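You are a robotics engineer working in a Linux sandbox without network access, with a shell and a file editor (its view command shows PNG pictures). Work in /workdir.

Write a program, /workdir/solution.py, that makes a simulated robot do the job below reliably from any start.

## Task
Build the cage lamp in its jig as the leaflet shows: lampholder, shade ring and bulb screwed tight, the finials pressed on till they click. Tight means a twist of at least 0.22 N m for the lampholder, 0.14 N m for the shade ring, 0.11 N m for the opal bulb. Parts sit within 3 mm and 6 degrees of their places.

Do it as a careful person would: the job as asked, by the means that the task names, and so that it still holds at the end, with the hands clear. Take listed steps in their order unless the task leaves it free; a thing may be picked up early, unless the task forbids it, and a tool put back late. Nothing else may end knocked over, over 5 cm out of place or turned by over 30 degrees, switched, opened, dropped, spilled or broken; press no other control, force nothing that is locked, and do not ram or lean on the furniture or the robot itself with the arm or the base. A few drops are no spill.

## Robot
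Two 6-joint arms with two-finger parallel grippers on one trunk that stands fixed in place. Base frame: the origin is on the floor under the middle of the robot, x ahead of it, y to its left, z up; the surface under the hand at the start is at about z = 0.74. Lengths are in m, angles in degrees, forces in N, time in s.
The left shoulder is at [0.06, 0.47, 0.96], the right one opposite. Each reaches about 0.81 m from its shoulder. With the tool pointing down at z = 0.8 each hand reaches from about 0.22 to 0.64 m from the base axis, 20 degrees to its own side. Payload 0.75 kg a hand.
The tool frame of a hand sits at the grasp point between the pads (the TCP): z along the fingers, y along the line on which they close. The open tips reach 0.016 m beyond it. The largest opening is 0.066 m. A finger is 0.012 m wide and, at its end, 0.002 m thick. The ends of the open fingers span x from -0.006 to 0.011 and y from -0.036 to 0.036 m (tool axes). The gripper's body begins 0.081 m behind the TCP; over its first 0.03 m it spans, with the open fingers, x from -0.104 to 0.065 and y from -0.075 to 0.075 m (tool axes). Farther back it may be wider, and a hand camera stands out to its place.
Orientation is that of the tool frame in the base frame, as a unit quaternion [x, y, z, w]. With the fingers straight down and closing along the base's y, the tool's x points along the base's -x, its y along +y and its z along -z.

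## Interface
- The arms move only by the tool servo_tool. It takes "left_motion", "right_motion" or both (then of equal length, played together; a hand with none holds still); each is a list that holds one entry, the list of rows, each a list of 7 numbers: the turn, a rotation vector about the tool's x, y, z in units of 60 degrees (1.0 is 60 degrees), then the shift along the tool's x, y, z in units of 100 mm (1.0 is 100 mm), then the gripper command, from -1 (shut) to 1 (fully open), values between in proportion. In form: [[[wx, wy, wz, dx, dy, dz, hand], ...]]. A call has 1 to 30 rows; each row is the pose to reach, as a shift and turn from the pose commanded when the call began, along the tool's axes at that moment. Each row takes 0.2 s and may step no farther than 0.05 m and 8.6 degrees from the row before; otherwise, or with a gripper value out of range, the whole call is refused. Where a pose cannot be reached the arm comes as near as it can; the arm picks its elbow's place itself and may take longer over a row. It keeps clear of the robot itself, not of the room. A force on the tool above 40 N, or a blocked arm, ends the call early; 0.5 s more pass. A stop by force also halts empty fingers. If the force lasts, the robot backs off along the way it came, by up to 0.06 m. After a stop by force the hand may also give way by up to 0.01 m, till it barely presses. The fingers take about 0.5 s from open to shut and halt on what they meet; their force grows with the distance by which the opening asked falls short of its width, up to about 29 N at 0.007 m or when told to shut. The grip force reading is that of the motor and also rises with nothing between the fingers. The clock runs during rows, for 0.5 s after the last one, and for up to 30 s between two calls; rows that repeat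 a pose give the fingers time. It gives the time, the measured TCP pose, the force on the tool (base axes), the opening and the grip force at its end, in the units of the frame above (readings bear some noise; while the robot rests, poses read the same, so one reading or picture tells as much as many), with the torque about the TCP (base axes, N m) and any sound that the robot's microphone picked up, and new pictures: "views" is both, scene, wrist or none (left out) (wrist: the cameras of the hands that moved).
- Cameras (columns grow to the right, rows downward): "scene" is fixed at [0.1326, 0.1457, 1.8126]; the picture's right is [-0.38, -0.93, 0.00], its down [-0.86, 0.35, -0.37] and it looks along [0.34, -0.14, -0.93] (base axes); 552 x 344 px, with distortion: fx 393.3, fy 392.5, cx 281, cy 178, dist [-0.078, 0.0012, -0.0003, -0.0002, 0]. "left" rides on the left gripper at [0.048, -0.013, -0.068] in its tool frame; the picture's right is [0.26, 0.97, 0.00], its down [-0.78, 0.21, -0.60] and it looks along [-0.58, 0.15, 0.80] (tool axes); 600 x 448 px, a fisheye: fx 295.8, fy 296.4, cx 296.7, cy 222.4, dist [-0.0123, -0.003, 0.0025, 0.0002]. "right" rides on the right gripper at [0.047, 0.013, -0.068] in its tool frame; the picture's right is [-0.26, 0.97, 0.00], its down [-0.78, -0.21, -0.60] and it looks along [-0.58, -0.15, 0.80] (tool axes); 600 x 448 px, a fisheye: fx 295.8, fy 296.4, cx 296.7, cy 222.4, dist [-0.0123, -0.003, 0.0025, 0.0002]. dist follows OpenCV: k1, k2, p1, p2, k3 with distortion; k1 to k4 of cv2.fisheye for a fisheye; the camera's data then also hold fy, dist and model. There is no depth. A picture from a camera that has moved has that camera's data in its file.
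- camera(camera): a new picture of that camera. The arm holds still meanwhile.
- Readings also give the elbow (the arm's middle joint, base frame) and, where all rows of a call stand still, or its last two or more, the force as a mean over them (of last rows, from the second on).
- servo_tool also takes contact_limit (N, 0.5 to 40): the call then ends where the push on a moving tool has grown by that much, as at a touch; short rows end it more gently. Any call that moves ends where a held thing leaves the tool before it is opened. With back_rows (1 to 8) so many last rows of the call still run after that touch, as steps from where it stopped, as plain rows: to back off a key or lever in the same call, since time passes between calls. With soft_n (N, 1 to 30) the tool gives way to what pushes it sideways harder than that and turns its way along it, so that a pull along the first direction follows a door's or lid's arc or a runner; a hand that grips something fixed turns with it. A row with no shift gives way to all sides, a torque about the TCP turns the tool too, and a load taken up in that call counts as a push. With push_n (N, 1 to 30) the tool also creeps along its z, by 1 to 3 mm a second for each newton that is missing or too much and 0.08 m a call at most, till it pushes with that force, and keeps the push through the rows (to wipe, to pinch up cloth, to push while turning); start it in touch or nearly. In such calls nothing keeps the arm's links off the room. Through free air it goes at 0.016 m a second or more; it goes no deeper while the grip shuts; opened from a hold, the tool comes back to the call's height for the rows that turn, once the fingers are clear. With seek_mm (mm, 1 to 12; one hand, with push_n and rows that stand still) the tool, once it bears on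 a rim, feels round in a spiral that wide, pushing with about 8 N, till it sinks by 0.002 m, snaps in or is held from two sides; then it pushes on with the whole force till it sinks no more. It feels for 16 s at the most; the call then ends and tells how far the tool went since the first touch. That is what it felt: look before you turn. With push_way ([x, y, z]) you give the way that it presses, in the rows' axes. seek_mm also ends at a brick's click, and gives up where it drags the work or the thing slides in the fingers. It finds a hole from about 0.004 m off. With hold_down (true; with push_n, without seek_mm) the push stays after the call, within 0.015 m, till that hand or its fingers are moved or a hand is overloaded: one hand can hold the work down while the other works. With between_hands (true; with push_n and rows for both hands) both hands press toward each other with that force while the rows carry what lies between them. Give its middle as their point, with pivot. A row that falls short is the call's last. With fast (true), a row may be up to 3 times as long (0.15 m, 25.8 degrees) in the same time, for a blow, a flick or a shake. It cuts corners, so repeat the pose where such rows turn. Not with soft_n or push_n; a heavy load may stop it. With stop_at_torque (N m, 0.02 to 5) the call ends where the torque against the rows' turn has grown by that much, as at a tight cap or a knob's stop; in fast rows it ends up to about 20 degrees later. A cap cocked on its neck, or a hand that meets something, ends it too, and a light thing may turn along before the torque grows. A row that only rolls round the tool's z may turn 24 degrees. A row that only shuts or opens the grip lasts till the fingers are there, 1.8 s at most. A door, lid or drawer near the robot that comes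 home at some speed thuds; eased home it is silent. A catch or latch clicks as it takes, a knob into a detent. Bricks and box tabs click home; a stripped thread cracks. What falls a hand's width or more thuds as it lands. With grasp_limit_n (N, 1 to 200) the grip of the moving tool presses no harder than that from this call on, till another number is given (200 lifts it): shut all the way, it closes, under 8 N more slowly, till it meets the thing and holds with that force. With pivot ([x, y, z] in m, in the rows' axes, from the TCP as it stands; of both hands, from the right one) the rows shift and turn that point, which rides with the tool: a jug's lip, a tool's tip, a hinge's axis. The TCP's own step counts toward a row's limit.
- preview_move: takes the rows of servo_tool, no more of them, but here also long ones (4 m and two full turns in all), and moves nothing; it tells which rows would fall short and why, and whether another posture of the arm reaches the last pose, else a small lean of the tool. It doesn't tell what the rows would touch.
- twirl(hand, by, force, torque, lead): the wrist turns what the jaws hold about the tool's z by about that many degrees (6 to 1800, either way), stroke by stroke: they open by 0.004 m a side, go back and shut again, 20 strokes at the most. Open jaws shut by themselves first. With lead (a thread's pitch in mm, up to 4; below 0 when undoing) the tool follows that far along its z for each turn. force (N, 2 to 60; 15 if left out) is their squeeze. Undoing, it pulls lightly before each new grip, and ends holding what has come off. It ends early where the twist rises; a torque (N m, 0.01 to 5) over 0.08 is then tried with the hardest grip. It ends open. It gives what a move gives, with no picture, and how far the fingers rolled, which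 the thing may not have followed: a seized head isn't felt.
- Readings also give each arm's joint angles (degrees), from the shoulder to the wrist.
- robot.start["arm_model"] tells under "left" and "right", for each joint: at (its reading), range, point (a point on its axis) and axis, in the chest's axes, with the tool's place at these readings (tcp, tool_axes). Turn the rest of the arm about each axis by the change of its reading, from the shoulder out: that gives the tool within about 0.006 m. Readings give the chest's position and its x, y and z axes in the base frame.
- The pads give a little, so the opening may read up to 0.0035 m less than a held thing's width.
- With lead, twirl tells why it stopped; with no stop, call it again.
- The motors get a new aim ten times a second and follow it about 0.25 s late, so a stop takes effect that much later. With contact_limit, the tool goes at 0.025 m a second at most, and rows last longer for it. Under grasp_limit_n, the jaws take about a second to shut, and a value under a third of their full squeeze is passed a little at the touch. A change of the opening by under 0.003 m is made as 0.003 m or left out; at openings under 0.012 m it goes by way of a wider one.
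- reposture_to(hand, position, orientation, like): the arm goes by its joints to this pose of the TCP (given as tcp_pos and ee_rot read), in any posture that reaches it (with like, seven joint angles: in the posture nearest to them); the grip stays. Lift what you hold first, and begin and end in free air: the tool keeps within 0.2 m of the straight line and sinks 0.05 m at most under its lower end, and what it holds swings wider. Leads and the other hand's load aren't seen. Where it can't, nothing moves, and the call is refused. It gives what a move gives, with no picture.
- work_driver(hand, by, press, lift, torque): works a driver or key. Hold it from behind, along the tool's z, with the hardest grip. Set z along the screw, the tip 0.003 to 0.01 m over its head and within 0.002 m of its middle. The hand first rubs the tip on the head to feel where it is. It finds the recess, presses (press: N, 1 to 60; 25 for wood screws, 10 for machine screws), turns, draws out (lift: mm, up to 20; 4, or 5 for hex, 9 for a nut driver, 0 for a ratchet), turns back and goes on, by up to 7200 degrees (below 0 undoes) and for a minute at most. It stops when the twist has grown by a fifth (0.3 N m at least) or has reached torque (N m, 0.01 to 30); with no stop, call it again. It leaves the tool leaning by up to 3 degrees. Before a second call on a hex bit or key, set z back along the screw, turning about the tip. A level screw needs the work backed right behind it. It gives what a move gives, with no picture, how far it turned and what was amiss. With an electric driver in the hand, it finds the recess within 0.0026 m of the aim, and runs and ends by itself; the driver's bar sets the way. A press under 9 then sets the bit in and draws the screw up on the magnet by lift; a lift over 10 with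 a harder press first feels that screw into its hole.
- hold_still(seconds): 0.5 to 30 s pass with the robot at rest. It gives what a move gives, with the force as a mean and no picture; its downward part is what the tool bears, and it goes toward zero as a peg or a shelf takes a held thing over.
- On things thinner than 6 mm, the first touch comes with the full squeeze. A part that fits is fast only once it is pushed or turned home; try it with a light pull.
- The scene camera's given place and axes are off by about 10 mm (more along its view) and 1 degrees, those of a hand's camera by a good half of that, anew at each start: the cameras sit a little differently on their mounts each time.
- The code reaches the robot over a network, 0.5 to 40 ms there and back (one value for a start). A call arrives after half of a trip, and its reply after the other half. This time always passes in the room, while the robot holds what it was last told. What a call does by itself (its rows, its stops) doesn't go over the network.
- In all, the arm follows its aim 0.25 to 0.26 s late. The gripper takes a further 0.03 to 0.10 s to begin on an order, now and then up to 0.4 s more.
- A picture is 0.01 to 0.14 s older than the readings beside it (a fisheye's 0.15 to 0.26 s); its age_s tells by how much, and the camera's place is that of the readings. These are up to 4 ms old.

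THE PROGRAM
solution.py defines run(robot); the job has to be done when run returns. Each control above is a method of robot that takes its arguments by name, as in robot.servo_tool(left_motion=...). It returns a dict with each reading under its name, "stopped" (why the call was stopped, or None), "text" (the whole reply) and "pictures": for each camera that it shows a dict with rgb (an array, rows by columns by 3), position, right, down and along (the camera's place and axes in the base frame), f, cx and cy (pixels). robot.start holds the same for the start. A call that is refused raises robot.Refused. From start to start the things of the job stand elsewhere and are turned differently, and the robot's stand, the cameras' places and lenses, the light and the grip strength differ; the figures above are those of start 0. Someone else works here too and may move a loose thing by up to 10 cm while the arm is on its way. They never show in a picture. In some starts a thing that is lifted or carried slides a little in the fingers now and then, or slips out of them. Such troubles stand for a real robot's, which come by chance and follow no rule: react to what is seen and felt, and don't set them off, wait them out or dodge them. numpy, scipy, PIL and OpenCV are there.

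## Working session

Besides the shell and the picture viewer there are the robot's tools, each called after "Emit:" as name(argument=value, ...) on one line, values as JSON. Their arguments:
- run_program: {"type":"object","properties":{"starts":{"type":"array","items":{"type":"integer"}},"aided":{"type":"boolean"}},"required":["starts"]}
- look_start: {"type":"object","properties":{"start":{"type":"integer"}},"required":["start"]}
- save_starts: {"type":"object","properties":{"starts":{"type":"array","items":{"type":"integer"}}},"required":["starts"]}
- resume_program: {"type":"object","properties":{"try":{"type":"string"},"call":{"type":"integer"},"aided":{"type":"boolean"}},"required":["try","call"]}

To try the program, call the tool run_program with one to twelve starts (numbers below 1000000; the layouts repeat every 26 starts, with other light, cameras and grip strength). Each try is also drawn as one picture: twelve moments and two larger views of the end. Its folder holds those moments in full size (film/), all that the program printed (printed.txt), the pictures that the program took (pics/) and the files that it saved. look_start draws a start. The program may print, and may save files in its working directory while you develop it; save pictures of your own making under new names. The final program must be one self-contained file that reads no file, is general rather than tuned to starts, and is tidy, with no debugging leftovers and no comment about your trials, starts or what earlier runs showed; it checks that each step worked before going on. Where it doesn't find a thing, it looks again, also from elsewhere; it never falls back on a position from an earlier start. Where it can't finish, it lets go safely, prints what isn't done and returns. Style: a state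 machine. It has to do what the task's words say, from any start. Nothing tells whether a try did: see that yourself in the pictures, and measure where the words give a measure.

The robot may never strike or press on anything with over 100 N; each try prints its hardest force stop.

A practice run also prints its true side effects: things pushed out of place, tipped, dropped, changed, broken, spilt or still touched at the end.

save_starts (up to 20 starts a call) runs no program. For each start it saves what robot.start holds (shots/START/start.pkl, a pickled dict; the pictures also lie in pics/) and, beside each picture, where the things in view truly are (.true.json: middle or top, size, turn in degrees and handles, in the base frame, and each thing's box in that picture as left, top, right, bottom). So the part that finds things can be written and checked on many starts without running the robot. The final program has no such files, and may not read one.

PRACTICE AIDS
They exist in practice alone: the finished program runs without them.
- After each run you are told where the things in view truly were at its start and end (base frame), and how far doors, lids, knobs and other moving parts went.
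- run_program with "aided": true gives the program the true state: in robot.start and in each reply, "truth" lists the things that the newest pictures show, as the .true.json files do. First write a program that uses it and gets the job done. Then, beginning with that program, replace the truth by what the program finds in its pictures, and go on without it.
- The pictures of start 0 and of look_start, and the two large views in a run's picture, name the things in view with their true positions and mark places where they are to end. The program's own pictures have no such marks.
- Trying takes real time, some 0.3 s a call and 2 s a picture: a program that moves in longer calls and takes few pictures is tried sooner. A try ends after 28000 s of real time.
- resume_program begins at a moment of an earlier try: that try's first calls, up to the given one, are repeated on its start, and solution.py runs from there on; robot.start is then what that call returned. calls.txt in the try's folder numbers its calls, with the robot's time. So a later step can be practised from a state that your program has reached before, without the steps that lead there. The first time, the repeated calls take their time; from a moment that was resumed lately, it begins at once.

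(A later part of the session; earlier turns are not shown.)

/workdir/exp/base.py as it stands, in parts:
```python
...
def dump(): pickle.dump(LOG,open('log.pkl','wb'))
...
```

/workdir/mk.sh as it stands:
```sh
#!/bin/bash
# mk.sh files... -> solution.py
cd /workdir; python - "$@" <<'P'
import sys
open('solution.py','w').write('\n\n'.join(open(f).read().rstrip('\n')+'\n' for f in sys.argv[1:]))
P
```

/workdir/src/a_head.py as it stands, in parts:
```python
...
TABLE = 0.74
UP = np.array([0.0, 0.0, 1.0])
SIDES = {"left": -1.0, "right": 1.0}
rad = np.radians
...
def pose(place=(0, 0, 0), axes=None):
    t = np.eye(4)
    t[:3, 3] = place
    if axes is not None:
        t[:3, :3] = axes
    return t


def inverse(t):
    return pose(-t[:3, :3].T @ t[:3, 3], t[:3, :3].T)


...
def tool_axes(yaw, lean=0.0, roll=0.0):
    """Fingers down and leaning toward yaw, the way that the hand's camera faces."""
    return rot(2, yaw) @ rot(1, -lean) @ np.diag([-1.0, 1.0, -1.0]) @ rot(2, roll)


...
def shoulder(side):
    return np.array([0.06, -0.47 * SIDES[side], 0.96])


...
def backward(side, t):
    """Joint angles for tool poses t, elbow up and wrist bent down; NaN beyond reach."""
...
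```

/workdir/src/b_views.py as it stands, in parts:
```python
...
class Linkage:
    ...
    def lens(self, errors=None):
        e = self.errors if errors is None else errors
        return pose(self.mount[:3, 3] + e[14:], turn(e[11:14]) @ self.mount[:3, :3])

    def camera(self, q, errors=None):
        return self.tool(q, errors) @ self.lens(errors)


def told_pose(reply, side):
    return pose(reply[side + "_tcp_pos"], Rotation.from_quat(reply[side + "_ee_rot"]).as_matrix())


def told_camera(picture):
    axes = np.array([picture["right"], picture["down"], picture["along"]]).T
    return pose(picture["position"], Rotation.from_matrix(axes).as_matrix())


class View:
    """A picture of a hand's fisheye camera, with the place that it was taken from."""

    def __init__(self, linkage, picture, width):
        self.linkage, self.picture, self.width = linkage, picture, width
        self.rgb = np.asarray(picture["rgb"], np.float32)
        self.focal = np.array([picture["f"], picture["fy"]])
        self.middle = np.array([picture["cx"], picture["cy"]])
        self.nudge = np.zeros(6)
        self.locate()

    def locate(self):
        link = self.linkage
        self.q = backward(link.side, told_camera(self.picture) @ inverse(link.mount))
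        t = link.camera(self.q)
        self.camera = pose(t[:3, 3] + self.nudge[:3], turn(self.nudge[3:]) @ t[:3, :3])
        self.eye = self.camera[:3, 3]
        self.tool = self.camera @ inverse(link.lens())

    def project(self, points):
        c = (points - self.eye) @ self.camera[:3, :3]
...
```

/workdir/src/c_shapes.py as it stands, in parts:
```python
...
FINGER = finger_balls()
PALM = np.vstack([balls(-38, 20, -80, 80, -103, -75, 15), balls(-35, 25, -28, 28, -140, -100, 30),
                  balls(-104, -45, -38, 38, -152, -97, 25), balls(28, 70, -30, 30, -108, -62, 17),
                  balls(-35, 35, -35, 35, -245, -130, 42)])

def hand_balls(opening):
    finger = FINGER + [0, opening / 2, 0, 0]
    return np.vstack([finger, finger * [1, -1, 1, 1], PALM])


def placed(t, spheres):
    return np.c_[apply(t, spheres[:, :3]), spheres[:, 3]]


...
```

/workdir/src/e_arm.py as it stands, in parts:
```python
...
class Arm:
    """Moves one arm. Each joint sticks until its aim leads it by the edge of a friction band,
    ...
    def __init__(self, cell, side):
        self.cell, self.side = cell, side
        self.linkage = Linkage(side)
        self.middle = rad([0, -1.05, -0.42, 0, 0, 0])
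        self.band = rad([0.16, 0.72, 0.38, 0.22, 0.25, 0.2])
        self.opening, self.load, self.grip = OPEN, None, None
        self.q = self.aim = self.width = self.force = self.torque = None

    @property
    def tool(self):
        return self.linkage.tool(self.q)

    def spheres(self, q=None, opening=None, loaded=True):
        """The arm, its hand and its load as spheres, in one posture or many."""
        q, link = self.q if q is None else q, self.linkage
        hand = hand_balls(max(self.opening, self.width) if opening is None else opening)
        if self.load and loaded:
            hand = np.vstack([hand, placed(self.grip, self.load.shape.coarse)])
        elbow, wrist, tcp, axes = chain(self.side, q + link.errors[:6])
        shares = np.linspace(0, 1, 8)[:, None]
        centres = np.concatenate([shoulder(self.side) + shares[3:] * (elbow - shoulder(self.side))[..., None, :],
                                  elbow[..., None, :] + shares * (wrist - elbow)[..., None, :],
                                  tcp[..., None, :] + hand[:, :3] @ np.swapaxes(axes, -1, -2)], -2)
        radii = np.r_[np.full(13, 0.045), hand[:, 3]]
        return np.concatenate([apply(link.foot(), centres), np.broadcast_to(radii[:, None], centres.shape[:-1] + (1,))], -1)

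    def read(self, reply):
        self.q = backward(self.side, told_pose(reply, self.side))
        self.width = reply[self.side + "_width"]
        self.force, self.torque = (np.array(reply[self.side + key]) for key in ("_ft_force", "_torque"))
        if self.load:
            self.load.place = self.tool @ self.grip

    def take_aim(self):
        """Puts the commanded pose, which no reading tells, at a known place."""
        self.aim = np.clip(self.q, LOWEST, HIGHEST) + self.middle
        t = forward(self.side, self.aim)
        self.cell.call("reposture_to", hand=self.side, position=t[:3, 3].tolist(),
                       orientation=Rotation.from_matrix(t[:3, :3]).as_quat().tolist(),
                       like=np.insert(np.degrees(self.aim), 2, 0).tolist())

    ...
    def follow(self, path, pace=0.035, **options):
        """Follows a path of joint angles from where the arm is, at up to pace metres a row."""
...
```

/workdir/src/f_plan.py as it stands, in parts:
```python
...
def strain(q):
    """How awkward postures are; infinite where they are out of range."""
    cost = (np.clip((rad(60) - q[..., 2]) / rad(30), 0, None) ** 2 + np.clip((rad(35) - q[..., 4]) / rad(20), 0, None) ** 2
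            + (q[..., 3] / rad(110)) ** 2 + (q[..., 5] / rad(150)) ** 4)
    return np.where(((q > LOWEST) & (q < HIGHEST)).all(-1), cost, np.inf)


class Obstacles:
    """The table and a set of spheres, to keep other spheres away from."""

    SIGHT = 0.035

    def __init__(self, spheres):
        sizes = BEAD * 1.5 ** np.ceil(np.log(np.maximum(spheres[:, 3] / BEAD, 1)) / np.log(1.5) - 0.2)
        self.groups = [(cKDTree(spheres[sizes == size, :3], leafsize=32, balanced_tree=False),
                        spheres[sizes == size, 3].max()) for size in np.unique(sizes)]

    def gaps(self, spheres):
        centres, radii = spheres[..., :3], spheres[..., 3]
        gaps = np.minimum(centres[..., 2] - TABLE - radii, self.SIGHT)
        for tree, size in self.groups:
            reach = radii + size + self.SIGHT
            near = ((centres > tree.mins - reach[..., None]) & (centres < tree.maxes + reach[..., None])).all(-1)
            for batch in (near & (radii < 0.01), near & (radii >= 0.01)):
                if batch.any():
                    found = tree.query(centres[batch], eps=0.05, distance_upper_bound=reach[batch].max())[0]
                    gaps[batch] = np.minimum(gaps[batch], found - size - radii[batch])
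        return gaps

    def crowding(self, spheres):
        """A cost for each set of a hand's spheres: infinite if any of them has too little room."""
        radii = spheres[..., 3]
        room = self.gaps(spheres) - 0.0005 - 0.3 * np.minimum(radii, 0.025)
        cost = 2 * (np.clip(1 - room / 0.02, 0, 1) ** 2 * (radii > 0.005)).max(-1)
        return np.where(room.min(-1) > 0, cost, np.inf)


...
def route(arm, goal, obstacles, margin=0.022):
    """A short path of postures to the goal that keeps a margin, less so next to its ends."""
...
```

View /workdir/runs/006_start5/film.png

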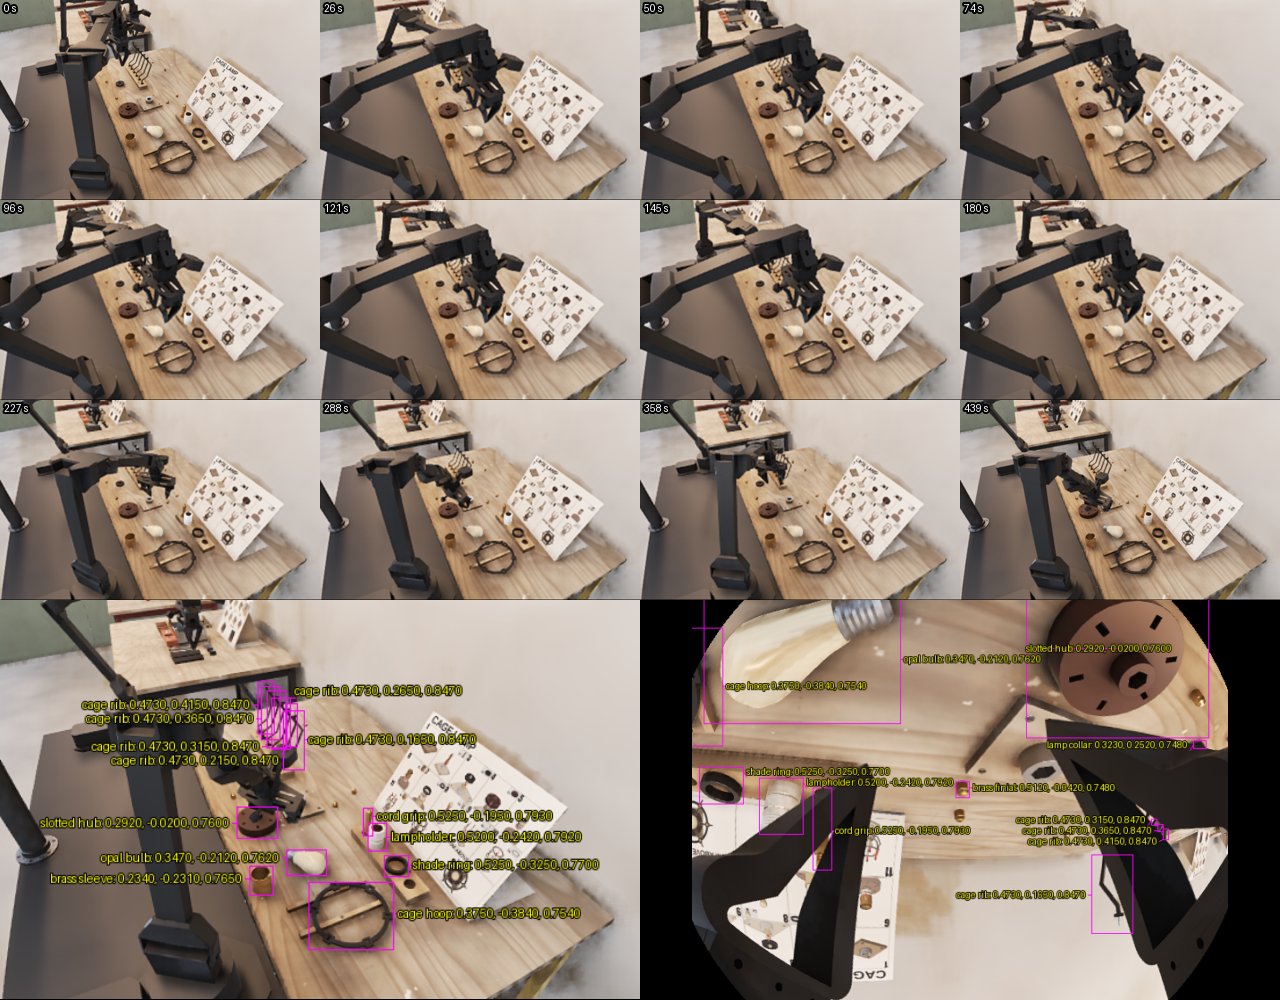

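```bash
cd /workdir; python - <<'P'
import re
s=open('src/b_views.py').read()
s=s.replace('''    """A picture of a hand's fisheye camera, with the place that it was taken from."""

    def __init__(self, linkage, picture, width):
        self.linkage, self.picture, self.width = linkage, picture, width
        self.rgb = np.asarray(picture["rgb"], np.float32)
''','''    """A picture of a hand's fisheye camera, with the place that it was taken from and the
    parts of the robot that stand in it."""

    def __init__(self, arm, picture):
        self.linkage, self.picture, self.width = arm.linkage, picture, arm.width
        self.other = arm.other.spheres(loaded=False)
        self.rgb = np.asarray(picture["rgb"], np.float32)
''')
s=s.replace('''        self.tool = self.camera @ inverse(link.lens())
''','''        self.tool = self.camera @ inverse(link.lens())
        self.robot = np.vstack([placed(self.tool, fingers(self.width)), self.other])
''')
open('src/b_views.py','w').write(s)
s=open('src/c_shapes.py').read()
s=s.replace('''def hand_balls(opening):
    finger = FINGER + [0, opening / 2, 0, 0]
    return np.vstack([finger, finger * [1, -1, 1, 1], PALM])
''','''PEDESTALS = np.array([np.r_[shoulder(side) - drop * UP, radius] for side in SIDES
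                      for drop, radius in ((0.1, 0.075), (0.19, 0.1))])


def fingers(opening):
    finger = FINGER + [0, opening / 2, 0, 0]
    return np.vstack([finger, finger * [1, -1, 1, 1]])


def hand_balls(opening):
    return np.vstack([fingers(opening), PALM])
''').replace('''42)])


PEDESTALS''','''42)])
PEDESTALS''')
open('src/c_shapes.py','w').write(s)
s=open('src/f_plan.py').read()
s=s.replace('''    """The table and a set of spheres, to keep other spheres away from."""

    SIGHT = 0.035

    def __init__(self, spheres):
''','''    """A floor and a set of spheres, to keep other spheres away from."""

    SIGHT = 0.035

    def __init__(self, spheres, floor=TABLE):
        self.floor = floor
''')
s=s.replace('''    def gaps(self, spheres):
        centres, radii = spheres[..., :3], spheres[..., 3]
        gaps = np.minimum(centres[..., 2] - TABLE - radii, self.SIGHT)
''','''    def gaps(self, spheres, headroom=1.0):
        """The room around each sphere; of its height over the floor only one part in headroom counts."""
        centres, radii = spheres[..., :3], spheres[..., 3]
        gaps = np.minimum((centres[..., 2] - self.floor - radii) / headroom, self.SIGHT)
''')
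open('src/f_plan.py','w').write(s)
s=open('src/e_arm.py').read()
s=s.replace('''    def spheres(self, q=None''','''    @property
    def other(self):
        return next(arm for arm in self.cell.arms if arm is not self)

    def spheres(self, q=None''')
open('src/e_arm.py','w').write(s)
P
cat > exp/s1.py <<'P'
import time,pickle,os,resource
SURVEY = [(0.24, 0.40, 1.04, -10, -15), (0.46, 0.46, 1.08, -15, 5), (0.42, 0.52, 1.04, 80, 10), (0.48, 0.22, 1.10, 20, 0),
          (0.36, 0.10, 1.04, -70, -12), (0.22, 0.08, 1.04, 15, -10), (0.42, 0.06, 1.03, 45, 25)]
class Cell:
    def __init__(s,robot):
        s.robot=robot; s.arms=[Arm(s,k) for k in SIDES]; s.log=[]
        for a in s.arms:
            a.read(robot.start); a.linkage.mount=inverse(told_pose(robot.start,a.side))@told_camera(robot.start['pictures'][a.side])
    def call(s,name,**k):
        r=getattr(s.robot,name)(**k); s.reply=r
        for a in s.arms: a.read(r)
        if r['stopped']: print(r['stopped'])
        return r
def survey_posture(side,x,y,z,yaw,lean):
    s=SIDES[side]
    return backward(side,pose([x,-s*y,z],tool_axes(s*rad(yaw),rad(lean))))
def run(robot):
    t0=time.time(); c=Cell(robot); L=[]
    def go(a,p):
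        path=route(a,survey_posture(a.side,*p),Obstacles(np.vstack([a.other.spheres(),PEDESTALS]),0.96))
        if path is None: print('no route',a.side,p); return
        a.follow(path,0.045)
    def look(a):
        pic=robot.camera(camera=a.side)['pictures'][a.side]
        L.append(dict({k:v for k,v in c.reply.items() if k not in('truth','text')},side=a.side,pictures={a.side:pic}))
    try:
        l,r=c.arms
        for a in c.arms: a.take_aim()
        go(l,SURVEY[0])
        for p in SURVEY[::-1]: go(r,p); look(r)
        for p in SURVEY: go(l,p); look(l)
    finally:
        pickle.dump(L,open('log.pkl','wb'))
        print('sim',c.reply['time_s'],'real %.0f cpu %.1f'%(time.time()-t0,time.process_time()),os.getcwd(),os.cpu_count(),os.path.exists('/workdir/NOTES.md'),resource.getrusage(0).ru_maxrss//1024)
P
cat > t.py <<'P'
from dev import *
exec(open('exp/s1.py').read())
for side in SIDES:
  for p in SURVEY:
    q=survey_posture(side,*p); print(side,p,np.degrees(q),strain(q))
P
python t.py; ./mk.sh src/a_head.py src/b_views.py src/c_shapes.py src/e_arm.py src/f_plan.py exp/s1.py
```

```text
left (0.24, 0.4, 1.04, -10, -15) [ 14.8  -22.52 117.64   6.3   98.51  24.98] 0.004051063772819374
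left (0.46, 0.46, 1.08, -15, 5) [ 2.17  4.81 80.35 -1.47 90.06 17.11] 0.0003487487539805764
left (0.42, 0.52, 1.04, 80, 10) [-13.38   0.98  93.23  10.    86.45 -94.06] 0.16287509791487145
left (0.48, 0.22, 1.1, 20, 0) [ 30.76  33.39  32.55  -0.   114.06  10.76] 0.8374499855513422
left (0.36, 0.1, 1.04, -70, -12) [ 46.48  19.57  67.96  10.74  87.11 116.44] 0.37268216100210416
left (0.22, 0.08, 1.04, 15, -10) [64.12 16.76 71.93  7.62 97.83 49.73] 0.016875863249958212
left (0.42, 0.06, 1.03, 45, 25) [49.4  20.63 71.   -2.08 63.45  4.91] 0.00035699667791923946
right (0.24, 0.4, 1.04, -10, -15) [ 14.8  -22.52 117.64   6.3   98.51  24.98] 0.004051063772819374
right (0.46, 0.46, 1.08, -15, 5) [ 2.17  4.81 80.35 -1.47 90.06 17.11] 0.0003487487539805764
right (0.42, 0.52, 1.04, 80, 10) [-13.38   0.98  93.23  10.    86.45 -94.06] 0.16287509791487145
right (0.48, 0.22, 1.1, 20, 0) [ 30.76  33.39  32.55   0.   114.06  10.76] 0.8374499855513422
right (0.36, 0.1, 1.04, -70, -12) [ 46.48  19.57  67.96  10.74  87.11 116.44] 0.37268216100210416
right (0.22, 0.08, 1.04, 15, -10) [64.12 16.76 71.93  7.62 97.83 49.73] 0.016875863249958212
right (0.42, 0.06, 1.03, 45, 25) [49.4  20.63 71.   -2.08 63.45  4.91] 0.00035699667791923946
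```

```bash
cd /workdir; sed -i 's/(0.48, 0.22, 1.10, 20, 0)/(0.46, 0.24, 1.07, 20, 0)/' exp/s1.py; ./mk.sh src/a_head.py src/b_views.py src/c_shapes.py src/e_arm.py src/f_plan.py exp/s1.py
```

```text
(no output)
```

Emit:
run_program(starts=[0,2,3,4,7,8,9,10,16,19,21,23])

```text
start 0: the program ran to its end; ended at 62 s after 31 calls; force stops 0; side effects: none; picture: runs/007_start0/film.png
truly, at the start (base frame, m): cord grip middle [0.575, -0.245, 0.793], turned -90.0 degrees; lamp collar middle [0.352, -0.149, 0.748], turned -90.0 degrees; slotted hub middle [0.595, -0.029, 0.76], turned -97.0 degrees; brass sleeve middle [0.465, -0.171, 0.765], turned 20.0 degrees; cage rib middle [0.523, 0.365, 0.847], turned 0.0 degrees; cage rib middle [0.523, 0.315, 0.847], turned 0.0 degrees; cage rib middle [0.523, 0.265, 0.847], turned 0.0 degrees; cage rib middle [0.523, 0.215, 0.847], turned 0.0 degrees; cage rib middle [0.523, 0.165, 0.847], turned 0.0 degrees; cage rib middle [0.523, 0.115, 0.847], turned 0.0 degrees; cage hoop middle [0.436, -0.397, 0.754], turned -88.0 degrees; lampholder middle [0.574, -0.31, 0.792], turned -89.0 degrees; shade ring middle [0.574, -0.382, 0.77], turned -95.0 degrees; opal bulb middle [0.284, -0.355, 0.762], turned 76.0 degrees; brass finial middle [0.34, 0.111, 0.748], turned 136.0 degrees; brass finial middle [0.465, 0.426, 0.748], turned 118.0 degrees
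truly, at the end (base frame, m): cord grip middle [0.575, -0.245, 0.793], turned -90.0 degrees; lamp collar middle [0.352, -0.149, 0.748], turned -90.0 degrees; slotted hub middle [0.595, -0.029, 0.76], turned -97.0 degrees; brass sleeve middle [0.465, -0.171, 0.765], turned 20.0 degrees; cage rib middle [0.523, 0.365, 0.847], turned 0.0 degrees; cage rib middle [0.523, 0.315, 0.847], turned 0.0 degrees; cage rib middle [0.523, 0.265, 0.847], turned 0.0 degrees; cage rib middle [0.523, 0.215, 0.847], turned 0.0 degrees; cage rib middle [0.523, 0.165, 0.847], turned 0.0 degrees; cage rib middle [0.523, 0.115, 0.847], turned 0.0 degrees; cage hoop middle [0.436, -0.397, 0.754], turned -88.0 degrees; lampholder middle [0.574, -0.31, 0.792], turned -89.0 degrees; shade ring middle [0.574, -0.382, 0.77], turned -95.0 degrees; opal bulb middle [0.284, -0.355, 0.762], turned 76.0 degrees; brass finial middle [0.34, 0.111, 0.748], turned 136.0 degrees; brass finial middle [0.465, 0.426, 0.748], turned 118.0 degrees
sim 61.7 real 106 cpu 1.1 /workdir/runs/007_start0 2 True 112

start 2: the program ran to its end; ended at 62 s after 31 calls; force stops 0; side effects: none; picture: runs/007_start2/film.png
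truly, at the start (base frame, m): cord grip middle [0.525, -0.295, 0.793], turned -90.0 degrees; lamp collar middle [0.36, 0.03, 0.748], turned -167.0 degrees; slotted hub middle [0.314, -0.244, 0.76], turned 0.0 degrees; brass sleeve middle [0.513, -0.1, 0.765], turned 147.0 degrees; cage rib middle [0.473, 0.315, 0.847], turned 0.0 degrees; cage rib middle [0.473, 0.265, 0.847], turned 0.0 degrees; cage rib middle [0.473, 0.215, 0.847], turned 0.0 degrees; cage rib middle [0.473, 0.165, 0.847], turned 0.0 degrees; cage rib middle [0.473, 0.115, 0.847], turned 0.0 degrees; cage rib middle [0.473, 0.065, 0.847], turned 0.0 degrees; cage hoop middle [0.318, -0.482, 0.752], turned -95.0 degrees; lampholder middle [0.519, -0.348, 0.792], turned -93.0 degrees; shade ring middle [0.525, -0.425, 0.77], turned -90.0 degrees; opal bulb middle [0.566, -0.541, 0.762], turned 50.0 degrees; brass finial middle [0.217, -0.042, 0.748], turned 168.0 degrees; brass finial middle [0.375, 0.354, 0.748], turned -157.0 degrees
truly, at the end (base frame, m): cord grip middle [0.525, -0.295, 0.793], turned -90.0 degrees; lamp collar middle [0.36, 0.03, 0.748], turned -167.0 degrees; slotted hub middle [0.314, -0.244, 0.76], turned 0.0 degrees; brass sleeve middle [0.513, -0.1, 0.765], turned 147.0 degrees; cage rib middle [0.473, 0.315, 0.847], turned 0.0 degrees; cage rib middle [0.473, 0.265, 0.847], turned 0.0 degrees; cage rib middle [0.473, 0.215, 0.847], turned 0.0 degrees; cage rib middle [0.473, 0.165, 0.847], turned 0.0 degrees; cage rib middle [0.473, 0.115, 0.847], turned 0.0 degrees; cage rib middle [0.473, 0.065, 0.847], turned 0.0 degrees; cage hoop middle [0.318, -0.482, 0.752], turned -95.0 degrees; lampholder middle [0.519, -0.348, 0.792], turned -93.0 degrees; shade ring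 middle [0.525, -0.425, 0.77], turned -90.0 degrees; opal bulb middle [0.566, -0.541, 0.762], turned 50.0 degrees; brass finial middle [0.217, -0.042, 0.748], turned 168.0 degrees; brass finial middle [0.319, 0.206, 0.748], turned -46.0 degrees
sim 61.5 real 108 cpu 1.0 /workdir/runs/007_start2 2 True 112

start 3: the program ran to its end; ended at 61 s after 31 calls; force stops 0; side effects: none; picture: runs/007_start3/film.png
truly, at the start (base frame, m): cord grip middle [0.525, -0.295, 0.793], turned -90.0 degrees; lamp collar middle [0.538, -0.074, 0.748], turned -124.0 degrees; slotted hub middle [0.422, -0.216, 0.76], turned -67.0 degrees; brass sleeve middle [0.283, -0.076, 0.765], turned -14.0 degrees; cage rib middle [0.473, 0.315, 0.847], turned 0.0 degrees; cage rib middle [0.473, 0.265, 0.847], turned 0.0 degrees; cage rib middle [0.473, 0.215, 0.847], turned 0.0 degrees; cage rib middle [0.473, 0.165, 0.847], turned 0.0 degrees; cage rib middle [0.473, 0.115, 0.847], turned 0.0 degrees; cage rib middle [0.473, 0.065, 0.847], turned 0.0 degrees; cage hoop middle [0.337, -0.451, 0.754], turned -90.0 degrees; lampholder middle [0.525, -0.344, 0.792], turned -95.0 degrees; shade ring middle [0.525, -0.425, 0.77], turned -90.0 degrees; opal bulb middle [0.607, -0.411, 0.762], turned 86.0 degrees; brass finial middle [0.268, 0.095, 0.748], turned -22.0 degrees; brass finial middle [0.234, 0.182, 0.748], turned -97.0 degrees
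truly, at the end (base frame, m): cord grip middle [0.525, -0.295, 0.793], turned -90.0 degrees; lamp collar middle [0.538, -0.074, 0.748], turned -124.0 degrees; slotted hub middle [0.422, -0.216, 0.76], turned -67.0 degrees; brass sleeve middle [0.283, -0.076, 0.765], turned -14.0 degrees; cage rib middle [0.473, 0.265, 0.847], turned 0.0 degrees; cage rib middle [0.473, 0.215, 0.847], turned 0.0 degrees; cage rib middle [0.473, 0.165, 0.847], turned 0.0 degrees; cage rib middle [0.473, 0.115, 0.847], turned 0.0 degrees; cage rib middle [0.473, 0.065, 0.847], turned 0.0 degrees; cage hoop middle [0.337, -0.451, 0.754], turned -90.0 degrees; lampholder middle [0.525, -0.344, 0.792], turned -95.0 degrees; shade ring middle [0.525, -0.425, 0.77], turned -90.0 degrees; opal bulb middle [0.607, -0.411, 0.762], turned 86.0 degrees; brass finial middle [0.268, 0.095, 0.748], turned -22.0 degrees; brass finial middle [0.234, 0.182, 0.748], turned -97.0 degrees; brass finial middle [0.651, 0.335, 0.748], turned -99.0 degrees
sim 61.1 real 106 cpu 1.1 /workdir/runs/007_start3 2 True 112

start 4: the program ran to its end; ended at 62 s after 31 calls; force stops 0; side effects: none; picture: runs/007_start4/film.png
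truly, at the start (base frame, m): cord grip middle [0.625, -0.295, 0.793], turned -90.0 degrees; lamp collar middle [0.323, -0.438, 0.748], turned -13.0 degrees; slotted hub middle [0.399, -0.278, 0.76], turned -64.0 degrees; brass sleeve middle [0.412, -0.126, 0.765], turned 20.0 degrees; cage rib middle [0.573, 0.315, 0.847], turned 0.0 degrees; cage rib middle [0.573, 0.265, 0.847], turned 0.0 degrees; cage rib middle [0.573, 0.215, 0.847], turned 0.0 degrees; cage rib middle [0.573, 0.165, 0.847], turned 0.0 degrees; cage rib middle [0.573, 0.115, 0.847], turned 0.0 degrees; cage rib middle [0.573, 0.065, 0.847], turned 0.0 degrees; cage hoop middle [0.455, -0.45, 0.754], turned -90.0 degrees; lampholder middle [0.633, -0.351, 0.792], turned -86.0 degrees; shade ring middle [0.639, -0.428, 0.77], turned 86.0 degrees; opal bulb middle [0.591, -0.536, 0.762], turned 142.0 degrees; brass finial middle [0.359, -0.02, 0.748], turned 86.0 degrees; brass finial middle [0.502, 0.398, 0.748], turned -112.0 degrees
truly, at the end (base frame, m): cord grip middle [0.625, -0.295, 0.793], turned -90.0 degrees; lamp collar middle [0.323, -0.438, 0.748], turned -13.0 degrees; slotted hub middle [0.399, -0.278, 0.76], turned -64.0 degrees; brass sleeve middle [0.412, -0.126, 0.765], turned 20.0 degrees; cage rib middle [0.573, 0.315, 0.847], turned 0.0 degrees; cage rib middle [0.573, 0.265, 0.847], turned 0.0 degrees; cage rib middle [0.573, 0.215, 0.847], turned 0.0 degrees; cage rib middle [0.573, 0.165, 0.847], turned 0.0 degrees; cage rib middle [0.573, 0.115, 0.847], turned 0.0 degrees; cage rib middle [0.573, 0.065, 0.847], turned 0.0 degrees; cage hoop middle [0.455, -0.45, 0.754], turned -90.0 degrees; lampholder middle [0.633, -0.351, 0.792], turned -86.0 degrees; shade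 ring middle [0.639, -0.428, 0.77], turned 86.0 degrees; opal bulb middle [0.591, -0.536, 0.762], turned 142.0 degrees; brass finial middle [0.359, -0.02, 0.748], turned 86.0 degrees; brass finial middle [0.502, 0.398, 0.748], turned -112.0 degrees
sim 62.0 real 98 cpu 0.9 /workdir/runs/007_start4 2 True 112

start 7: the program ran to its end; ended at 62 s after 31 calls; force stops 0; side effects: none; picture: runs/007_start7/film.png
truly, at the start (base frame, m): cord grip middle [0.625, -0.345, 0.793], turned -90.0 degrees; lamp collar middle [0.416, -0.217, 0.748], turned 66.0 degrees; slotted hub middle [0.679, -0.148, 0.76], turned -1.0 degrees; brass sleeve middle [0.346, -0.332, 0.765], turned -101.0 degrees; cage rib middle [0.573, 0.265, 0.847], turned 0.0 degrees; cage rib middle [0.573, 0.215, 0.847], turned 0.0 degrees; cage rib middle [0.573, 0.165, 0.847], turned 0.0 degrees; cage rib middle [0.573, 0.115, 0.847], turned 0.0 degrees; cage rib middle [0.573, 0.065, 0.847], turned 0.0 degrees; cage rib middle [0.573, 0.015, 0.847], turned 0.0 degrees; cage hoop middle [0.479, -0.472, 0.752], turned -87.0 degrees; lampholder middle [0.622, -0.399, 0.792], turned -84.0 degrees; shade ring middle [0.626, -0.477, 0.77], turned -91.0 degrees; opal bulb middle [0.59, -0.63, 0.762], turned 175.0 degrees; brass finial middle [0.365, 0.1, 0.748], turned -27.0 degrees; brass finial middle [0.737, 0.268, 0.748], turned 142.0 degrees
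truly, at the end (base frame, m): cord grip middle [0.625, -0.345, 0.793], turned -90.0 degrees; lamp collar middle [0.416, -0.217, 0.748], turned 66.0 degrees; slotted hub middle [0.679, -0.148, 0.76], turned -1.0 degrees; brass sleeve middle [0.346, -0.332, 0.765], turned -101.0 degrees; cage rib middle [0.573, 0.265, 0.847], turned 0.0 degrees; cage rib middle [0.573, 0.215, 0.847], turned 0.0 degrees; cage rib middle [0.573, 0.165, 0.847], turned 0.0 degrees; cage rib middle [0.573, 0.115, 0.847], turned 0.0 degrees; cage rib middle [0.573, 0.065, 0.847], turned 0.0 degrees; cage rib middle [0.573, 0.015, 0.847], turned 0.0 degrees; cage hoop middle [0.479, -0.472, 0.752], turned -87.0 degrees; lampholder middle [0.622, -0.399, 0.792], turned -84.0 degrees; shade ring middle [0.626, -0.477, 0.77], turned -91.0 degrees; opal bulb middle [0.59, -0.63, 0.762], turned 175.0 degrees; brass finial middle [0.365, 0.1, 0.748], turned -27.0 degrees; brass finial middle [0.737, 0.268, 0.748], turned 142.0 degrees
sim 62.4 real 108 cpu 1.0 /workdir/runs/007_start7 2 True 112

start 8: the program ran to its end; ended at 62 s after 31 calls; force stops 0; side effects: none; picture: runs/007_start8/film.png
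truly, at the start (base frame, m): cord grip middle [0.525, -0.145, 0.793], turned -90.0 degrees; lamp collar middle [0.431, 0.135, 0.748], turned -33.0 degrees; slotted hub middle [0.364, -0.105, 0.76], turned -23.0 degrees; brass sleeve middle [0.603, -0.194, 0.765], turned 162.0 degrees; cage rib middle [0.473, 0.465, 0.847], turned 0.0 degrees; cage rib middle [0.473, 0.415, 0.847], turned 0.0 degrees; cage rib middle [0.473, 0.365, 0.847], turned 0.0 degrees; cage rib middle [0.473, 0.315, 0.847], turned 0.0 degrees; cage rib middle [0.473, 0.265, 0.847], turned 0.0 degrees; cage rib middle [0.473, 0.215, 0.847], turned 0.0 degrees; cage hoop middle [0.345, -0.306, 0.754], turned -89.0 degrees; lampholder middle [0.533, -0.195, 0.792], turned -96.0 degrees; shade ring middle [0.525, -0.275, 0.77], turned -90.0 degrees; opal bulb middle [0.59, -0.01, 0.762], turned 69.0 degrees; brass finial middle [0.261, 0.12, 0.748], turned -28.0 degrees; brass finial middle [0.296, 0.379, 0.748], turned 139.0 degrees
truly, at the end (base frame, m): cord grip middle [0.525, -0.145, 0.793], turned -90.0 degrees; lamp collar middle [0.431, 0.135, 0.748], turned -33.0 degrees; slotted hub middle [0.364, -0.105, 0.76], turned -23.0 degrees; brass sleeve middle [0.603, -0.194, 0.765], turned 162.0 degrees; cage rib middle [0.473, 0.465, 0.847], turned 0.0 degrees; cage rib middle [0.473, 0.415, 0.847], turned 0.0 degrees; cage rib middle [0.473, 0.365, 0.847], turned 0.0 degrees; cage rib middle [0.473, 0.315, 0.847], turned 0.0 degrees; cage rib middle [0.473, 0.265, 0.847], turned 0.0 degrees; cage rib middle [0.473, 0.215, 0.847], turned 0.0 degrees; cage hoop middle [0.345, -0.306, 0.754], turned -89.0 degrees; lampholder middle [0.533, -0.195, 0.792], turned -96.0 degrees; shade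 ring middle [0.525, -0.275, 0.77], turned -90.0 degrees; opal bulb middle [0.59, -0.01, 0.762], turned 69.0 degrees; brass finial middle [0.261, 0.12, 0.748], turned -28.0 degrees; brass finial middle [0.296, 0.379, 0.748], turned 139.0 degrees
sim 61.8 real 114 cpu 1.1 /workdir/runs/007_start8 2 True 112

start 9: the program ran to its end; ended at 62 s after 31 calls; force stops 0; side effects: none; picture: runs/007_start9/film.png
truly, at the start (base frame, m): cord grip middle [0.625, -0.345, 0.793], turned -90.0 degrees; lamp collar middle [0.63, -0.052, 0.748], turned -101.0 degrees; slotted hub middle [0.513, -0.263, 0.76], turned -101.0 degrees; brass sleeve middle [0.339, -0.335, 0.765], turned 107.0 degrees; cage rib middle [0.573, 0.265, 0.847], turned 0.0 degrees; cage rib middle [0.573, 0.215, 0.847], turned 0.0 degrees; cage rib middle [0.573, 0.165, 0.847], turned 0.0 degrees; cage rib middle [0.573, 0.115, 0.847], turned 0.0 degrees; cage rib middle [0.573, 0.065, 0.847], turned 0.0 degrees; cage rib middle [0.573, 0.015, 0.847], turned 0.0 degrees; cage hoop middle [0.465, -0.495, 0.754], turned -87.0 degrees; lampholder middle [0.614, -0.392, 0.783], turned -129.0 degrees; shade ring middle [0.625, -0.475, 0.77], turned -90.0 degrees; opal bulb middle [0.642, -0.592, 0.762], turned -176.0 degrees; brass finial middle [0.449, 0.209, 0.748], turned 152.0 degrees; brass finial middle [0.443, -0.014, 0.748], turned 129.0 degrees
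truly, at the end (base frame, m): cord grip middle [0.625, -0.345, 0.793], turned -90.0 degrees; lamp collar middle [0.63, -0.052, 0.748], turned -101.0 degrees; slotted hub middle [0.513, -0.263, 0.76], turned -101.0 degrees; brass sleeve middle [0.339, -0.335, 0.765], turned 107.0 degrees; cage rib middle [0.573, 0.265, 0.847], turned 0.0 degrees; cage rib middle [0.573, 0.215, 0.847], turned 0.0 degrees; cage rib middle [0.573, 0.165, 0.847], turned 0.0 degrees; cage rib middle [0.573, 0.115, 0.847], turned 0.0 degrees; cage rib middle [0.573, 0.065, 0.847], turned 0.0 degrees; cage rib middle [0.573, 0.015, 0.847], turned 0.0 degrees; cage hoop middle [0.465, -0.495, 0.754], turned -87.0 degrees; lampholder middle [0.614, -0.392, 0.783], turned -129.0 degrees; shade ring middle [0.625, -0.475, 0.77], turned -90.0 degrees; opal bulb middle [0.642, -0.592, 0.762], turned -176.0 degrees; brass finial middle [0.449, 0.209, 0.748], turned 152.0 degrees; brass finial middle [0.443, -0.014, 0.748], turned 129.0 degrees
sim 62.5 real 114 cpu 1.0 /workdir/runs/007_start9 2 True 113

start 10: the program ran to its end; ended at 62 s after 31 calls; force stops 0; side effects: none; picture: runs/007_start10/film.png
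truly, at the start (base frame, m): cord grip middle [0.475, -0.295, 0.793], turned -90.0 degrees; lamp collar middle [0.238, -0.053, 0.748], turned -164.0 degrees; slotted hub middle [0.493, -0.112, 0.76], turned 87.0 degrees; brass sleeve middle [0.356, -0.306, 0.765], turned 79.0 degrees; cage rib middle [0.423, 0.315, 0.847], turned 0.0 degrees; cage rib middle [0.423, 0.265, 0.847], turned 0.0 degrees; cage rib middle [0.423, 0.215, 0.847], turned 0.0 degrees; cage rib middle [0.423, 0.165, 0.847], turned 0.0 degrees; cage rib middle [0.423, 0.115, 0.847], turned 0.0 degrees; cage rib middle [0.423, 0.065, 0.847], turned 0.0 degrees; cage hoop middle [0.311, -0.445, 0.754], turned -91.0 degrees; lampholder middle [0.471, -0.358, 0.792], turned -88.0 degrees; shade ring middle [0.475, -0.425, 0.77], turned -90.0 degrees; opal bulb middle [0.345, -0.209, 0.762], turned -129.0 degrees; brass finial middle [0.451, 0.001, 0.748], turned 36.0 degrees; brass finial middle [0.246, 0.092, 0.748], turned 54.0 degrees
truly, at the end (base frame, m): cord grip middle [0.475, -0.295, 0.793], turned -90.0 degrees; lamp collar middle [0.238, -0.053, 0.748], turned -164.0 degrees; slotted hub middle [0.493, -0.112, 0.76], turned 87.0 degrees; brass sleeve middle [0.356, -0.306, 0.765], turned 79.0 degrees; cage rib middle [0.423, 0.315, 0.847], turned 0.0 degrees; cage rib middle [0.423, 0.265, 0.847], turned 0.0 degrees; cage rib middle [0.423, 0.215, 0.847], turned 0.0 degrees; cage rib middle [0.423, 0.165, 0.847], turned 0.0 degrees; cage rib middle [0.423, 0.115, 0.847], turned 0.0 degrees; cage rib middle [0.423, 0.065, 0.847], turned 0.0 degrees; cage hoop middle [0.311, -0.445, 0.754], turned -91.0 degrees; lampholder middle [0.471, -0.358, 0.792], turned -88.0 degrees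; shade ring middle [0.475, -0.425, 0.77], turned -90.0 degrees; opal bulb middle [0.345, -0.209, 0.762], turned -129.0 degrees; brass finial middle [0.451, 0.001, 0.748], turned 36.0 degrees; brass finial middle [0.246, 0.092, 0.748], turned 54.0 degrees
sim 61.7 real 96 cpu 0.9 /workdir/runs/007_start10 2 True 112

start 16: the program ran to its end; ended at 62 s after 31 calls; force stops 0; side effects: none; picture: runs/007_start16/film.png
truly, at the start (base frame, m): cord grip middle [0.525, -0.245, 0.793], turned -90.0 degrees; lamp collar middle [0.271, -0.159, 0.748], turned -77.0 degrees; slotted hub middle [0.394, -0.19, 0.76], turned 154.0 degrees; brass sleeve middle [0.339, -0.065, 0.765], turned -161.0 degrees; cage rib middle [0.473, 0.365, 0.847], turned 0.0 degrees; cage rib middle [0.473, 0.315, 0.847], turned 0.0 degrees; cage rib middle [0.473, 0.265, 0.847], turned 0.0 degrees; cage rib middle [0.473, 0.215, 0.847], turned 0.0 degrees; cage rib middle [0.473, 0.165, 0.847], turned 0.0 degrees; cage rib middle [0.473, 0.115, 0.847], turned 0.0 degrees; cage hoop middle [0.37, -0.431, 0.754], turned -87.0 degrees; lampholder middle [0.525, -0.288, 0.783], turned -1.0 degrees; shade ring middle [0.525, -0.375, 0.77], turned -90.0 degrees; opal bulb middle [0.593, -0.296, 0.762], turned -124.0 degrees; brass finial middle [0.269, 0.19, 0.748], turned 25.0 degrees; brass finial middle [0.623, 0.179, 0.748], turned -172.0 degrees
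truly, at the end (base frame, m): cord grip middle [0.525, -0.245, 0.793], turned -90.0 degrees; lamp collar middle [0.271, -0.159, 0.748], turned -77.0 degrees; slotted hub middle [0.394, -0.19, 0.76], turned 154.0 degrees; brass sleeve middle [0.339, -0.065, 0.765], turned -161.0 degrees; cage rib middle [0.473, 0.365, 0.847], turned 0.0 degrees; cage rib middle [0.473, 0.315, 0.847], turned 0.0 degrees; cage rib middle [0.473, 0.265, 0.847], turned 0.0 degrees; cage rib middle [0.473, 0.215, 0.847], turned 0.0 degrees; cage rib middle [0.473, 0.165, 0.847], turned 0.0 degrees; cage rib middle [0.473, 0.115, 0.847], turned 0.0 degrees; cage hoop middle [0.37, -0.431, 0.754], turned -87.0 degrees; lampholder middle [0.525, -0.288, 0.783], turned -1.0 degrees; shade ring middle [0.525, -0.375, 0.77], turned -90.0 degrees; opal bulb middle [0.593, -0.296, 0.762], turned -124.0 degrees; brass finial middle [0.269, 0.19, 0.748], turned 25.0 degrees; brass finial middle [0.623, 0.179, 0.748], turned -172.0 degrees
sim 61.8 real 98 cpu 0.9 /workdir/runs/007_start16 2 True 112

start 19: the program ran to its end; ended at 61 s after 31 calls; force stops 0; side effects: none; picture: runs/007_start19/film.png
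truly, at the start (base frame, m): cord grip middle [0.625, -0.195, 0.793], turned -90.0 degrees; lamp collar middle [0.408, -0.015, 0.748], turned -92.0 degrees; slotted hub middle [0.508, -0.144, 0.76], turned -60.0 degrees; brass sleeve middle [0.444, 0.078, 0.765], turned 130.0 degrees; cage rib middle [0.573, 0.415, 0.847], turned 0.0 degrees; cage rib middle [0.573, 0.365, 0.847], turned 0.0 degrees; cage rib middle [0.573, 0.315, 0.847], turned 0.0 degrees; cage rib middle [0.573, 0.265, 0.847], turned 0.0 degrees; cage rib middle [0.573, 0.215, 0.847], turned 0.0 degrees; cage rib middle [0.573, 0.165, 0.847], turned 0.0 degrees; cage hoop middle [0.484, -0.321, 0.752], turned -90.0 degrees; lampholder middle [0.619, -0.244, 0.792], turned -91.0 degrees; shade ring middle [0.625, -0.325, 0.77], turned -90.0 degrees; opal bulb middle [0.625, -0.381, 0.796], turned -90.0 degrees; brass finial middle [0.448, 0.203, 0.748], turned -26.0 degrees; brass finial middle [0.456, 0.34, 0.748], turned -169.0 degrees
truly, at the end (base frame, m): cord grip middle [0.625, -0.195, 0.793], turned -90.0 degrees; lamp collar middle [0.408, -0.015, 0.748], turned -92.0 degrees; slotted hub middle [0.508, -0.144, 0.76], turned -60.0 degrees; brass sleeve middle [0.444, 0.078, 0.765], turned 130.0 degrees; cage rib middle [0.573, 0.415, 0.847], turned 0.0 degrees; cage rib middle [0.573, 0.365, 0.847], turned 0.0 degrees; cage rib middle [0.573, 0.315, 0.847], turned 0.0 degrees; cage rib middle [0.573, 0.265, 0.847], turned 0.0 degrees; cage rib middle [0.573, 0.215, 0.847], turned 0.0 degrees; cage rib middle [0.573, 0.165, 0.847], turned 0.0 degrees; cage hoop middle [0.484, -0.321, 0.752], turned -90.0 degrees; lampholder middle [0.619, -0.244, 0.792], turned -91.0 degrees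; shade ring middle [0.625, -0.325, 0.77], turned -90.0 degrees; opal bulb middle [0.625, -0.381, 0.796], turned -90.0 degrees; brass finial middle [0.448, 0.203, 0.748], turned -26.0 degrees; brass finial middle [0.646, 0.29, 0.748], turned -43.0 degrees
sim 61.0 real 110 cpu 1.0 /workdir/runs/007_start19 2 True 112

start 21: the program ran to its end; ended at 61 s after 31 calls; force stops 0; side effects: none; picture: runs/007_start21/film.png
truly, at the start (base frame, m): cord grip middle [0.625, -0.195, 0.793], turned -90.0 degrees; lamp collar middle [0.497, -0.109, 0.748], turned 131.0 degrees; slotted hub middle [0.649, -0.04, 0.76], turned 105.0 degrees; brass sleeve middle [0.376, -0.143, 0.765], turned 140.0 degrees; cage rib middle [0.573, 0.415, 0.847], turned 0.0 degrees; cage rib middle [0.573, 0.365, 0.847], turned 0.0 degrees; cage rib middle [0.573, 0.315, 0.847], turned 0.0 degrees; cage rib middle [0.573, 0.265, 0.847], turned 0.0 degrees; cage rib middle [0.573, 0.215, 0.847], turned 0.0 degrees; cage rib middle [0.573, 0.165, 0.847], turned 0.0 degrees; cage hoop middle [0.48, -0.354, 0.754], turned -89.0 degrees; lampholder middle [0.626, -0.245, 0.792], turned -95.0 degrees; shade ring middle [0.623, -0.337, 0.77], turned -89.0 degrees; opal bulb middle [0.627, -0.437, 0.762], turned 172.0 degrees; brass finial middle [0.417, 0.231, 0.748], turned -35.0 degrees; brass finial middle [0.451, 0.358, 0.748], turned -44.0 degrees
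truly, at the end (base frame, m): cord grip middle [0.625, -0.195, 0.793], turned -90.0 degrees; lamp collar middle [0.497, -0.109, 0.748], turned 131.0 degrees; slotted hub middle [0.649, -0.04, 0.76], turned 105.0 degrees; brass sleeve middle [0.376, -0.143, 0.765], turned 140.0 degrees; cage rib middle [0.573, 0.415, 0.847], turned 0.0 degrees; cage rib middle [0.573, 0.365, 0.847], turned 0.0 degrees; cage rib middle [0.573, 0.315, 0.847], turned 0.0 degrees; cage rib middle [0.573, 0.265, 0.847], turned 0.0 degrees; cage rib middle [0.573, 0.215, 0.847], turned 0.0 degrees; cage rib middle [0.573, 0.165, 0.847], turned 0.0 degrees; cage hoop middle [0.48, -0.354, 0.754], turned -89.0 degrees; lampholder middle [0.626, -0.245, 0.792], turned -95.0 degrees; shade ring middle [0.623, -0.337, 0.77], turned -89.0 degrees; opal bulb middle [0.627, -0.437, 0.762], turned 172.0 degrees; brass finial middle [0.417, 0.231, 0.748], turned -35.0 degrees; brass finial middle [0.451, 0.358, 0.748], turned -44.0 degrees
sim 60.9 real 115 cpu 1.0 /workdir/runs/007_start21 2 True 112

start 23: the program ran to its end; ended at 61 s after 31 calls; force stops 0; side effects: none; picture: runs/007_start23/film.png
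truly, at the start (base frame, m): cord grip middle [0.575, -0.295, 0.793], turned -90.0 degrees; lamp collar middle [0.578, -0.161, 0.748], turned -3.0 degrees; slotted hub middle [0.428, -0.283, 0.76], turned -102.0 degrees; brass sleeve middle [0.383, -0.149, 0.765], turned -40.0 degrees; cage rib middle [0.523, 0.315, 0.847], turned 0.0 degrees; cage rib middle [0.523, 0.265, 0.847], turned 0.0 degrees; cage rib middle [0.523, 0.215, 0.847], turned 0.0 degrees; cage rib middle [0.523, 0.165, 0.847], turned 0.0 degrees; cage rib middle [0.523, 0.115, 0.847], turned 0.0 degrees; cage rib middle [0.523, 0.065, 0.847], turned 0.0 degrees; cage hoop middle [0.364, -0.454, 0.754], turned -92.0 degrees; lampholder middle [0.566, -0.351, 0.783], turned -148.0 degrees; shade ring middle [0.575, -0.425, 0.77], turned -90.0 degrees; opal bulb middle [0.616, -0.535, 0.762], turned 14.0 degrees; brass finial middle [0.337, 0.05, 0.748], turned -91.0 degrees; brass finial middle [0.289, 0.002, 0.748], turned -22.0 degrees
truly, at the end (base frame, m): cord grip middle [0.575, -0.295, 0.793], turned -90.0 degrees; lamp collar middle [0.578, -0.161, 0.748], turned -3.0 degrees; slotted hub middle [0.428, -0.283, 0.76], turned -102.0 degrees; brass sleeve middle [0.383, -0.149, 0.765], turned -40.0 degrees; cage rib middle [0.523, 0.315, 0.847], turned 0.0 degrees; cage rib middle [0.523, 0.265, 0.847], turned 0.0 degrees; cage rib middle [0.523, 0.215, 0.847], turned 0.0 degrees; cage rib middle [0.523, 0.165, 0.847], turned 0.0 degrees; cage rib middle [0.523, 0.115, 0.847], turned 0.0 degrees; cage rib middle [0.523, 0.065, 0.847], turned 0.0 degrees; cage hoop middle [0.364, -0.454, 0.754], turned -92.0 degrees; lampholder middle [0.566, -0.351, 0.783], turned -148.0 degrees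; shade ring middle [0.575, -0.425, 0.77], turned -90.0 degrees; opal bulb middle [0.616, -0.535, 0.762], turned 14.0 degrees; brass finial middle [0.337, 0.05, 0.748], turned -91.0 degrees; brass finial middle [0.289, 0.002, 0.748], turned -22.0 degrees
sim 61.4 real 96 cpu 0.9 /workdir/runs/007_start23 2 True 112
```

```bash
ls /workdir/runs
```

```text
003_start0
004_start0
005_start0
006_start0
006_start5
007_start0
007_start10
007_start16
007_start19
007_start2
007_start21
007_start23
007_start3
007_start4
007_start7
007_start8
007_start9
```

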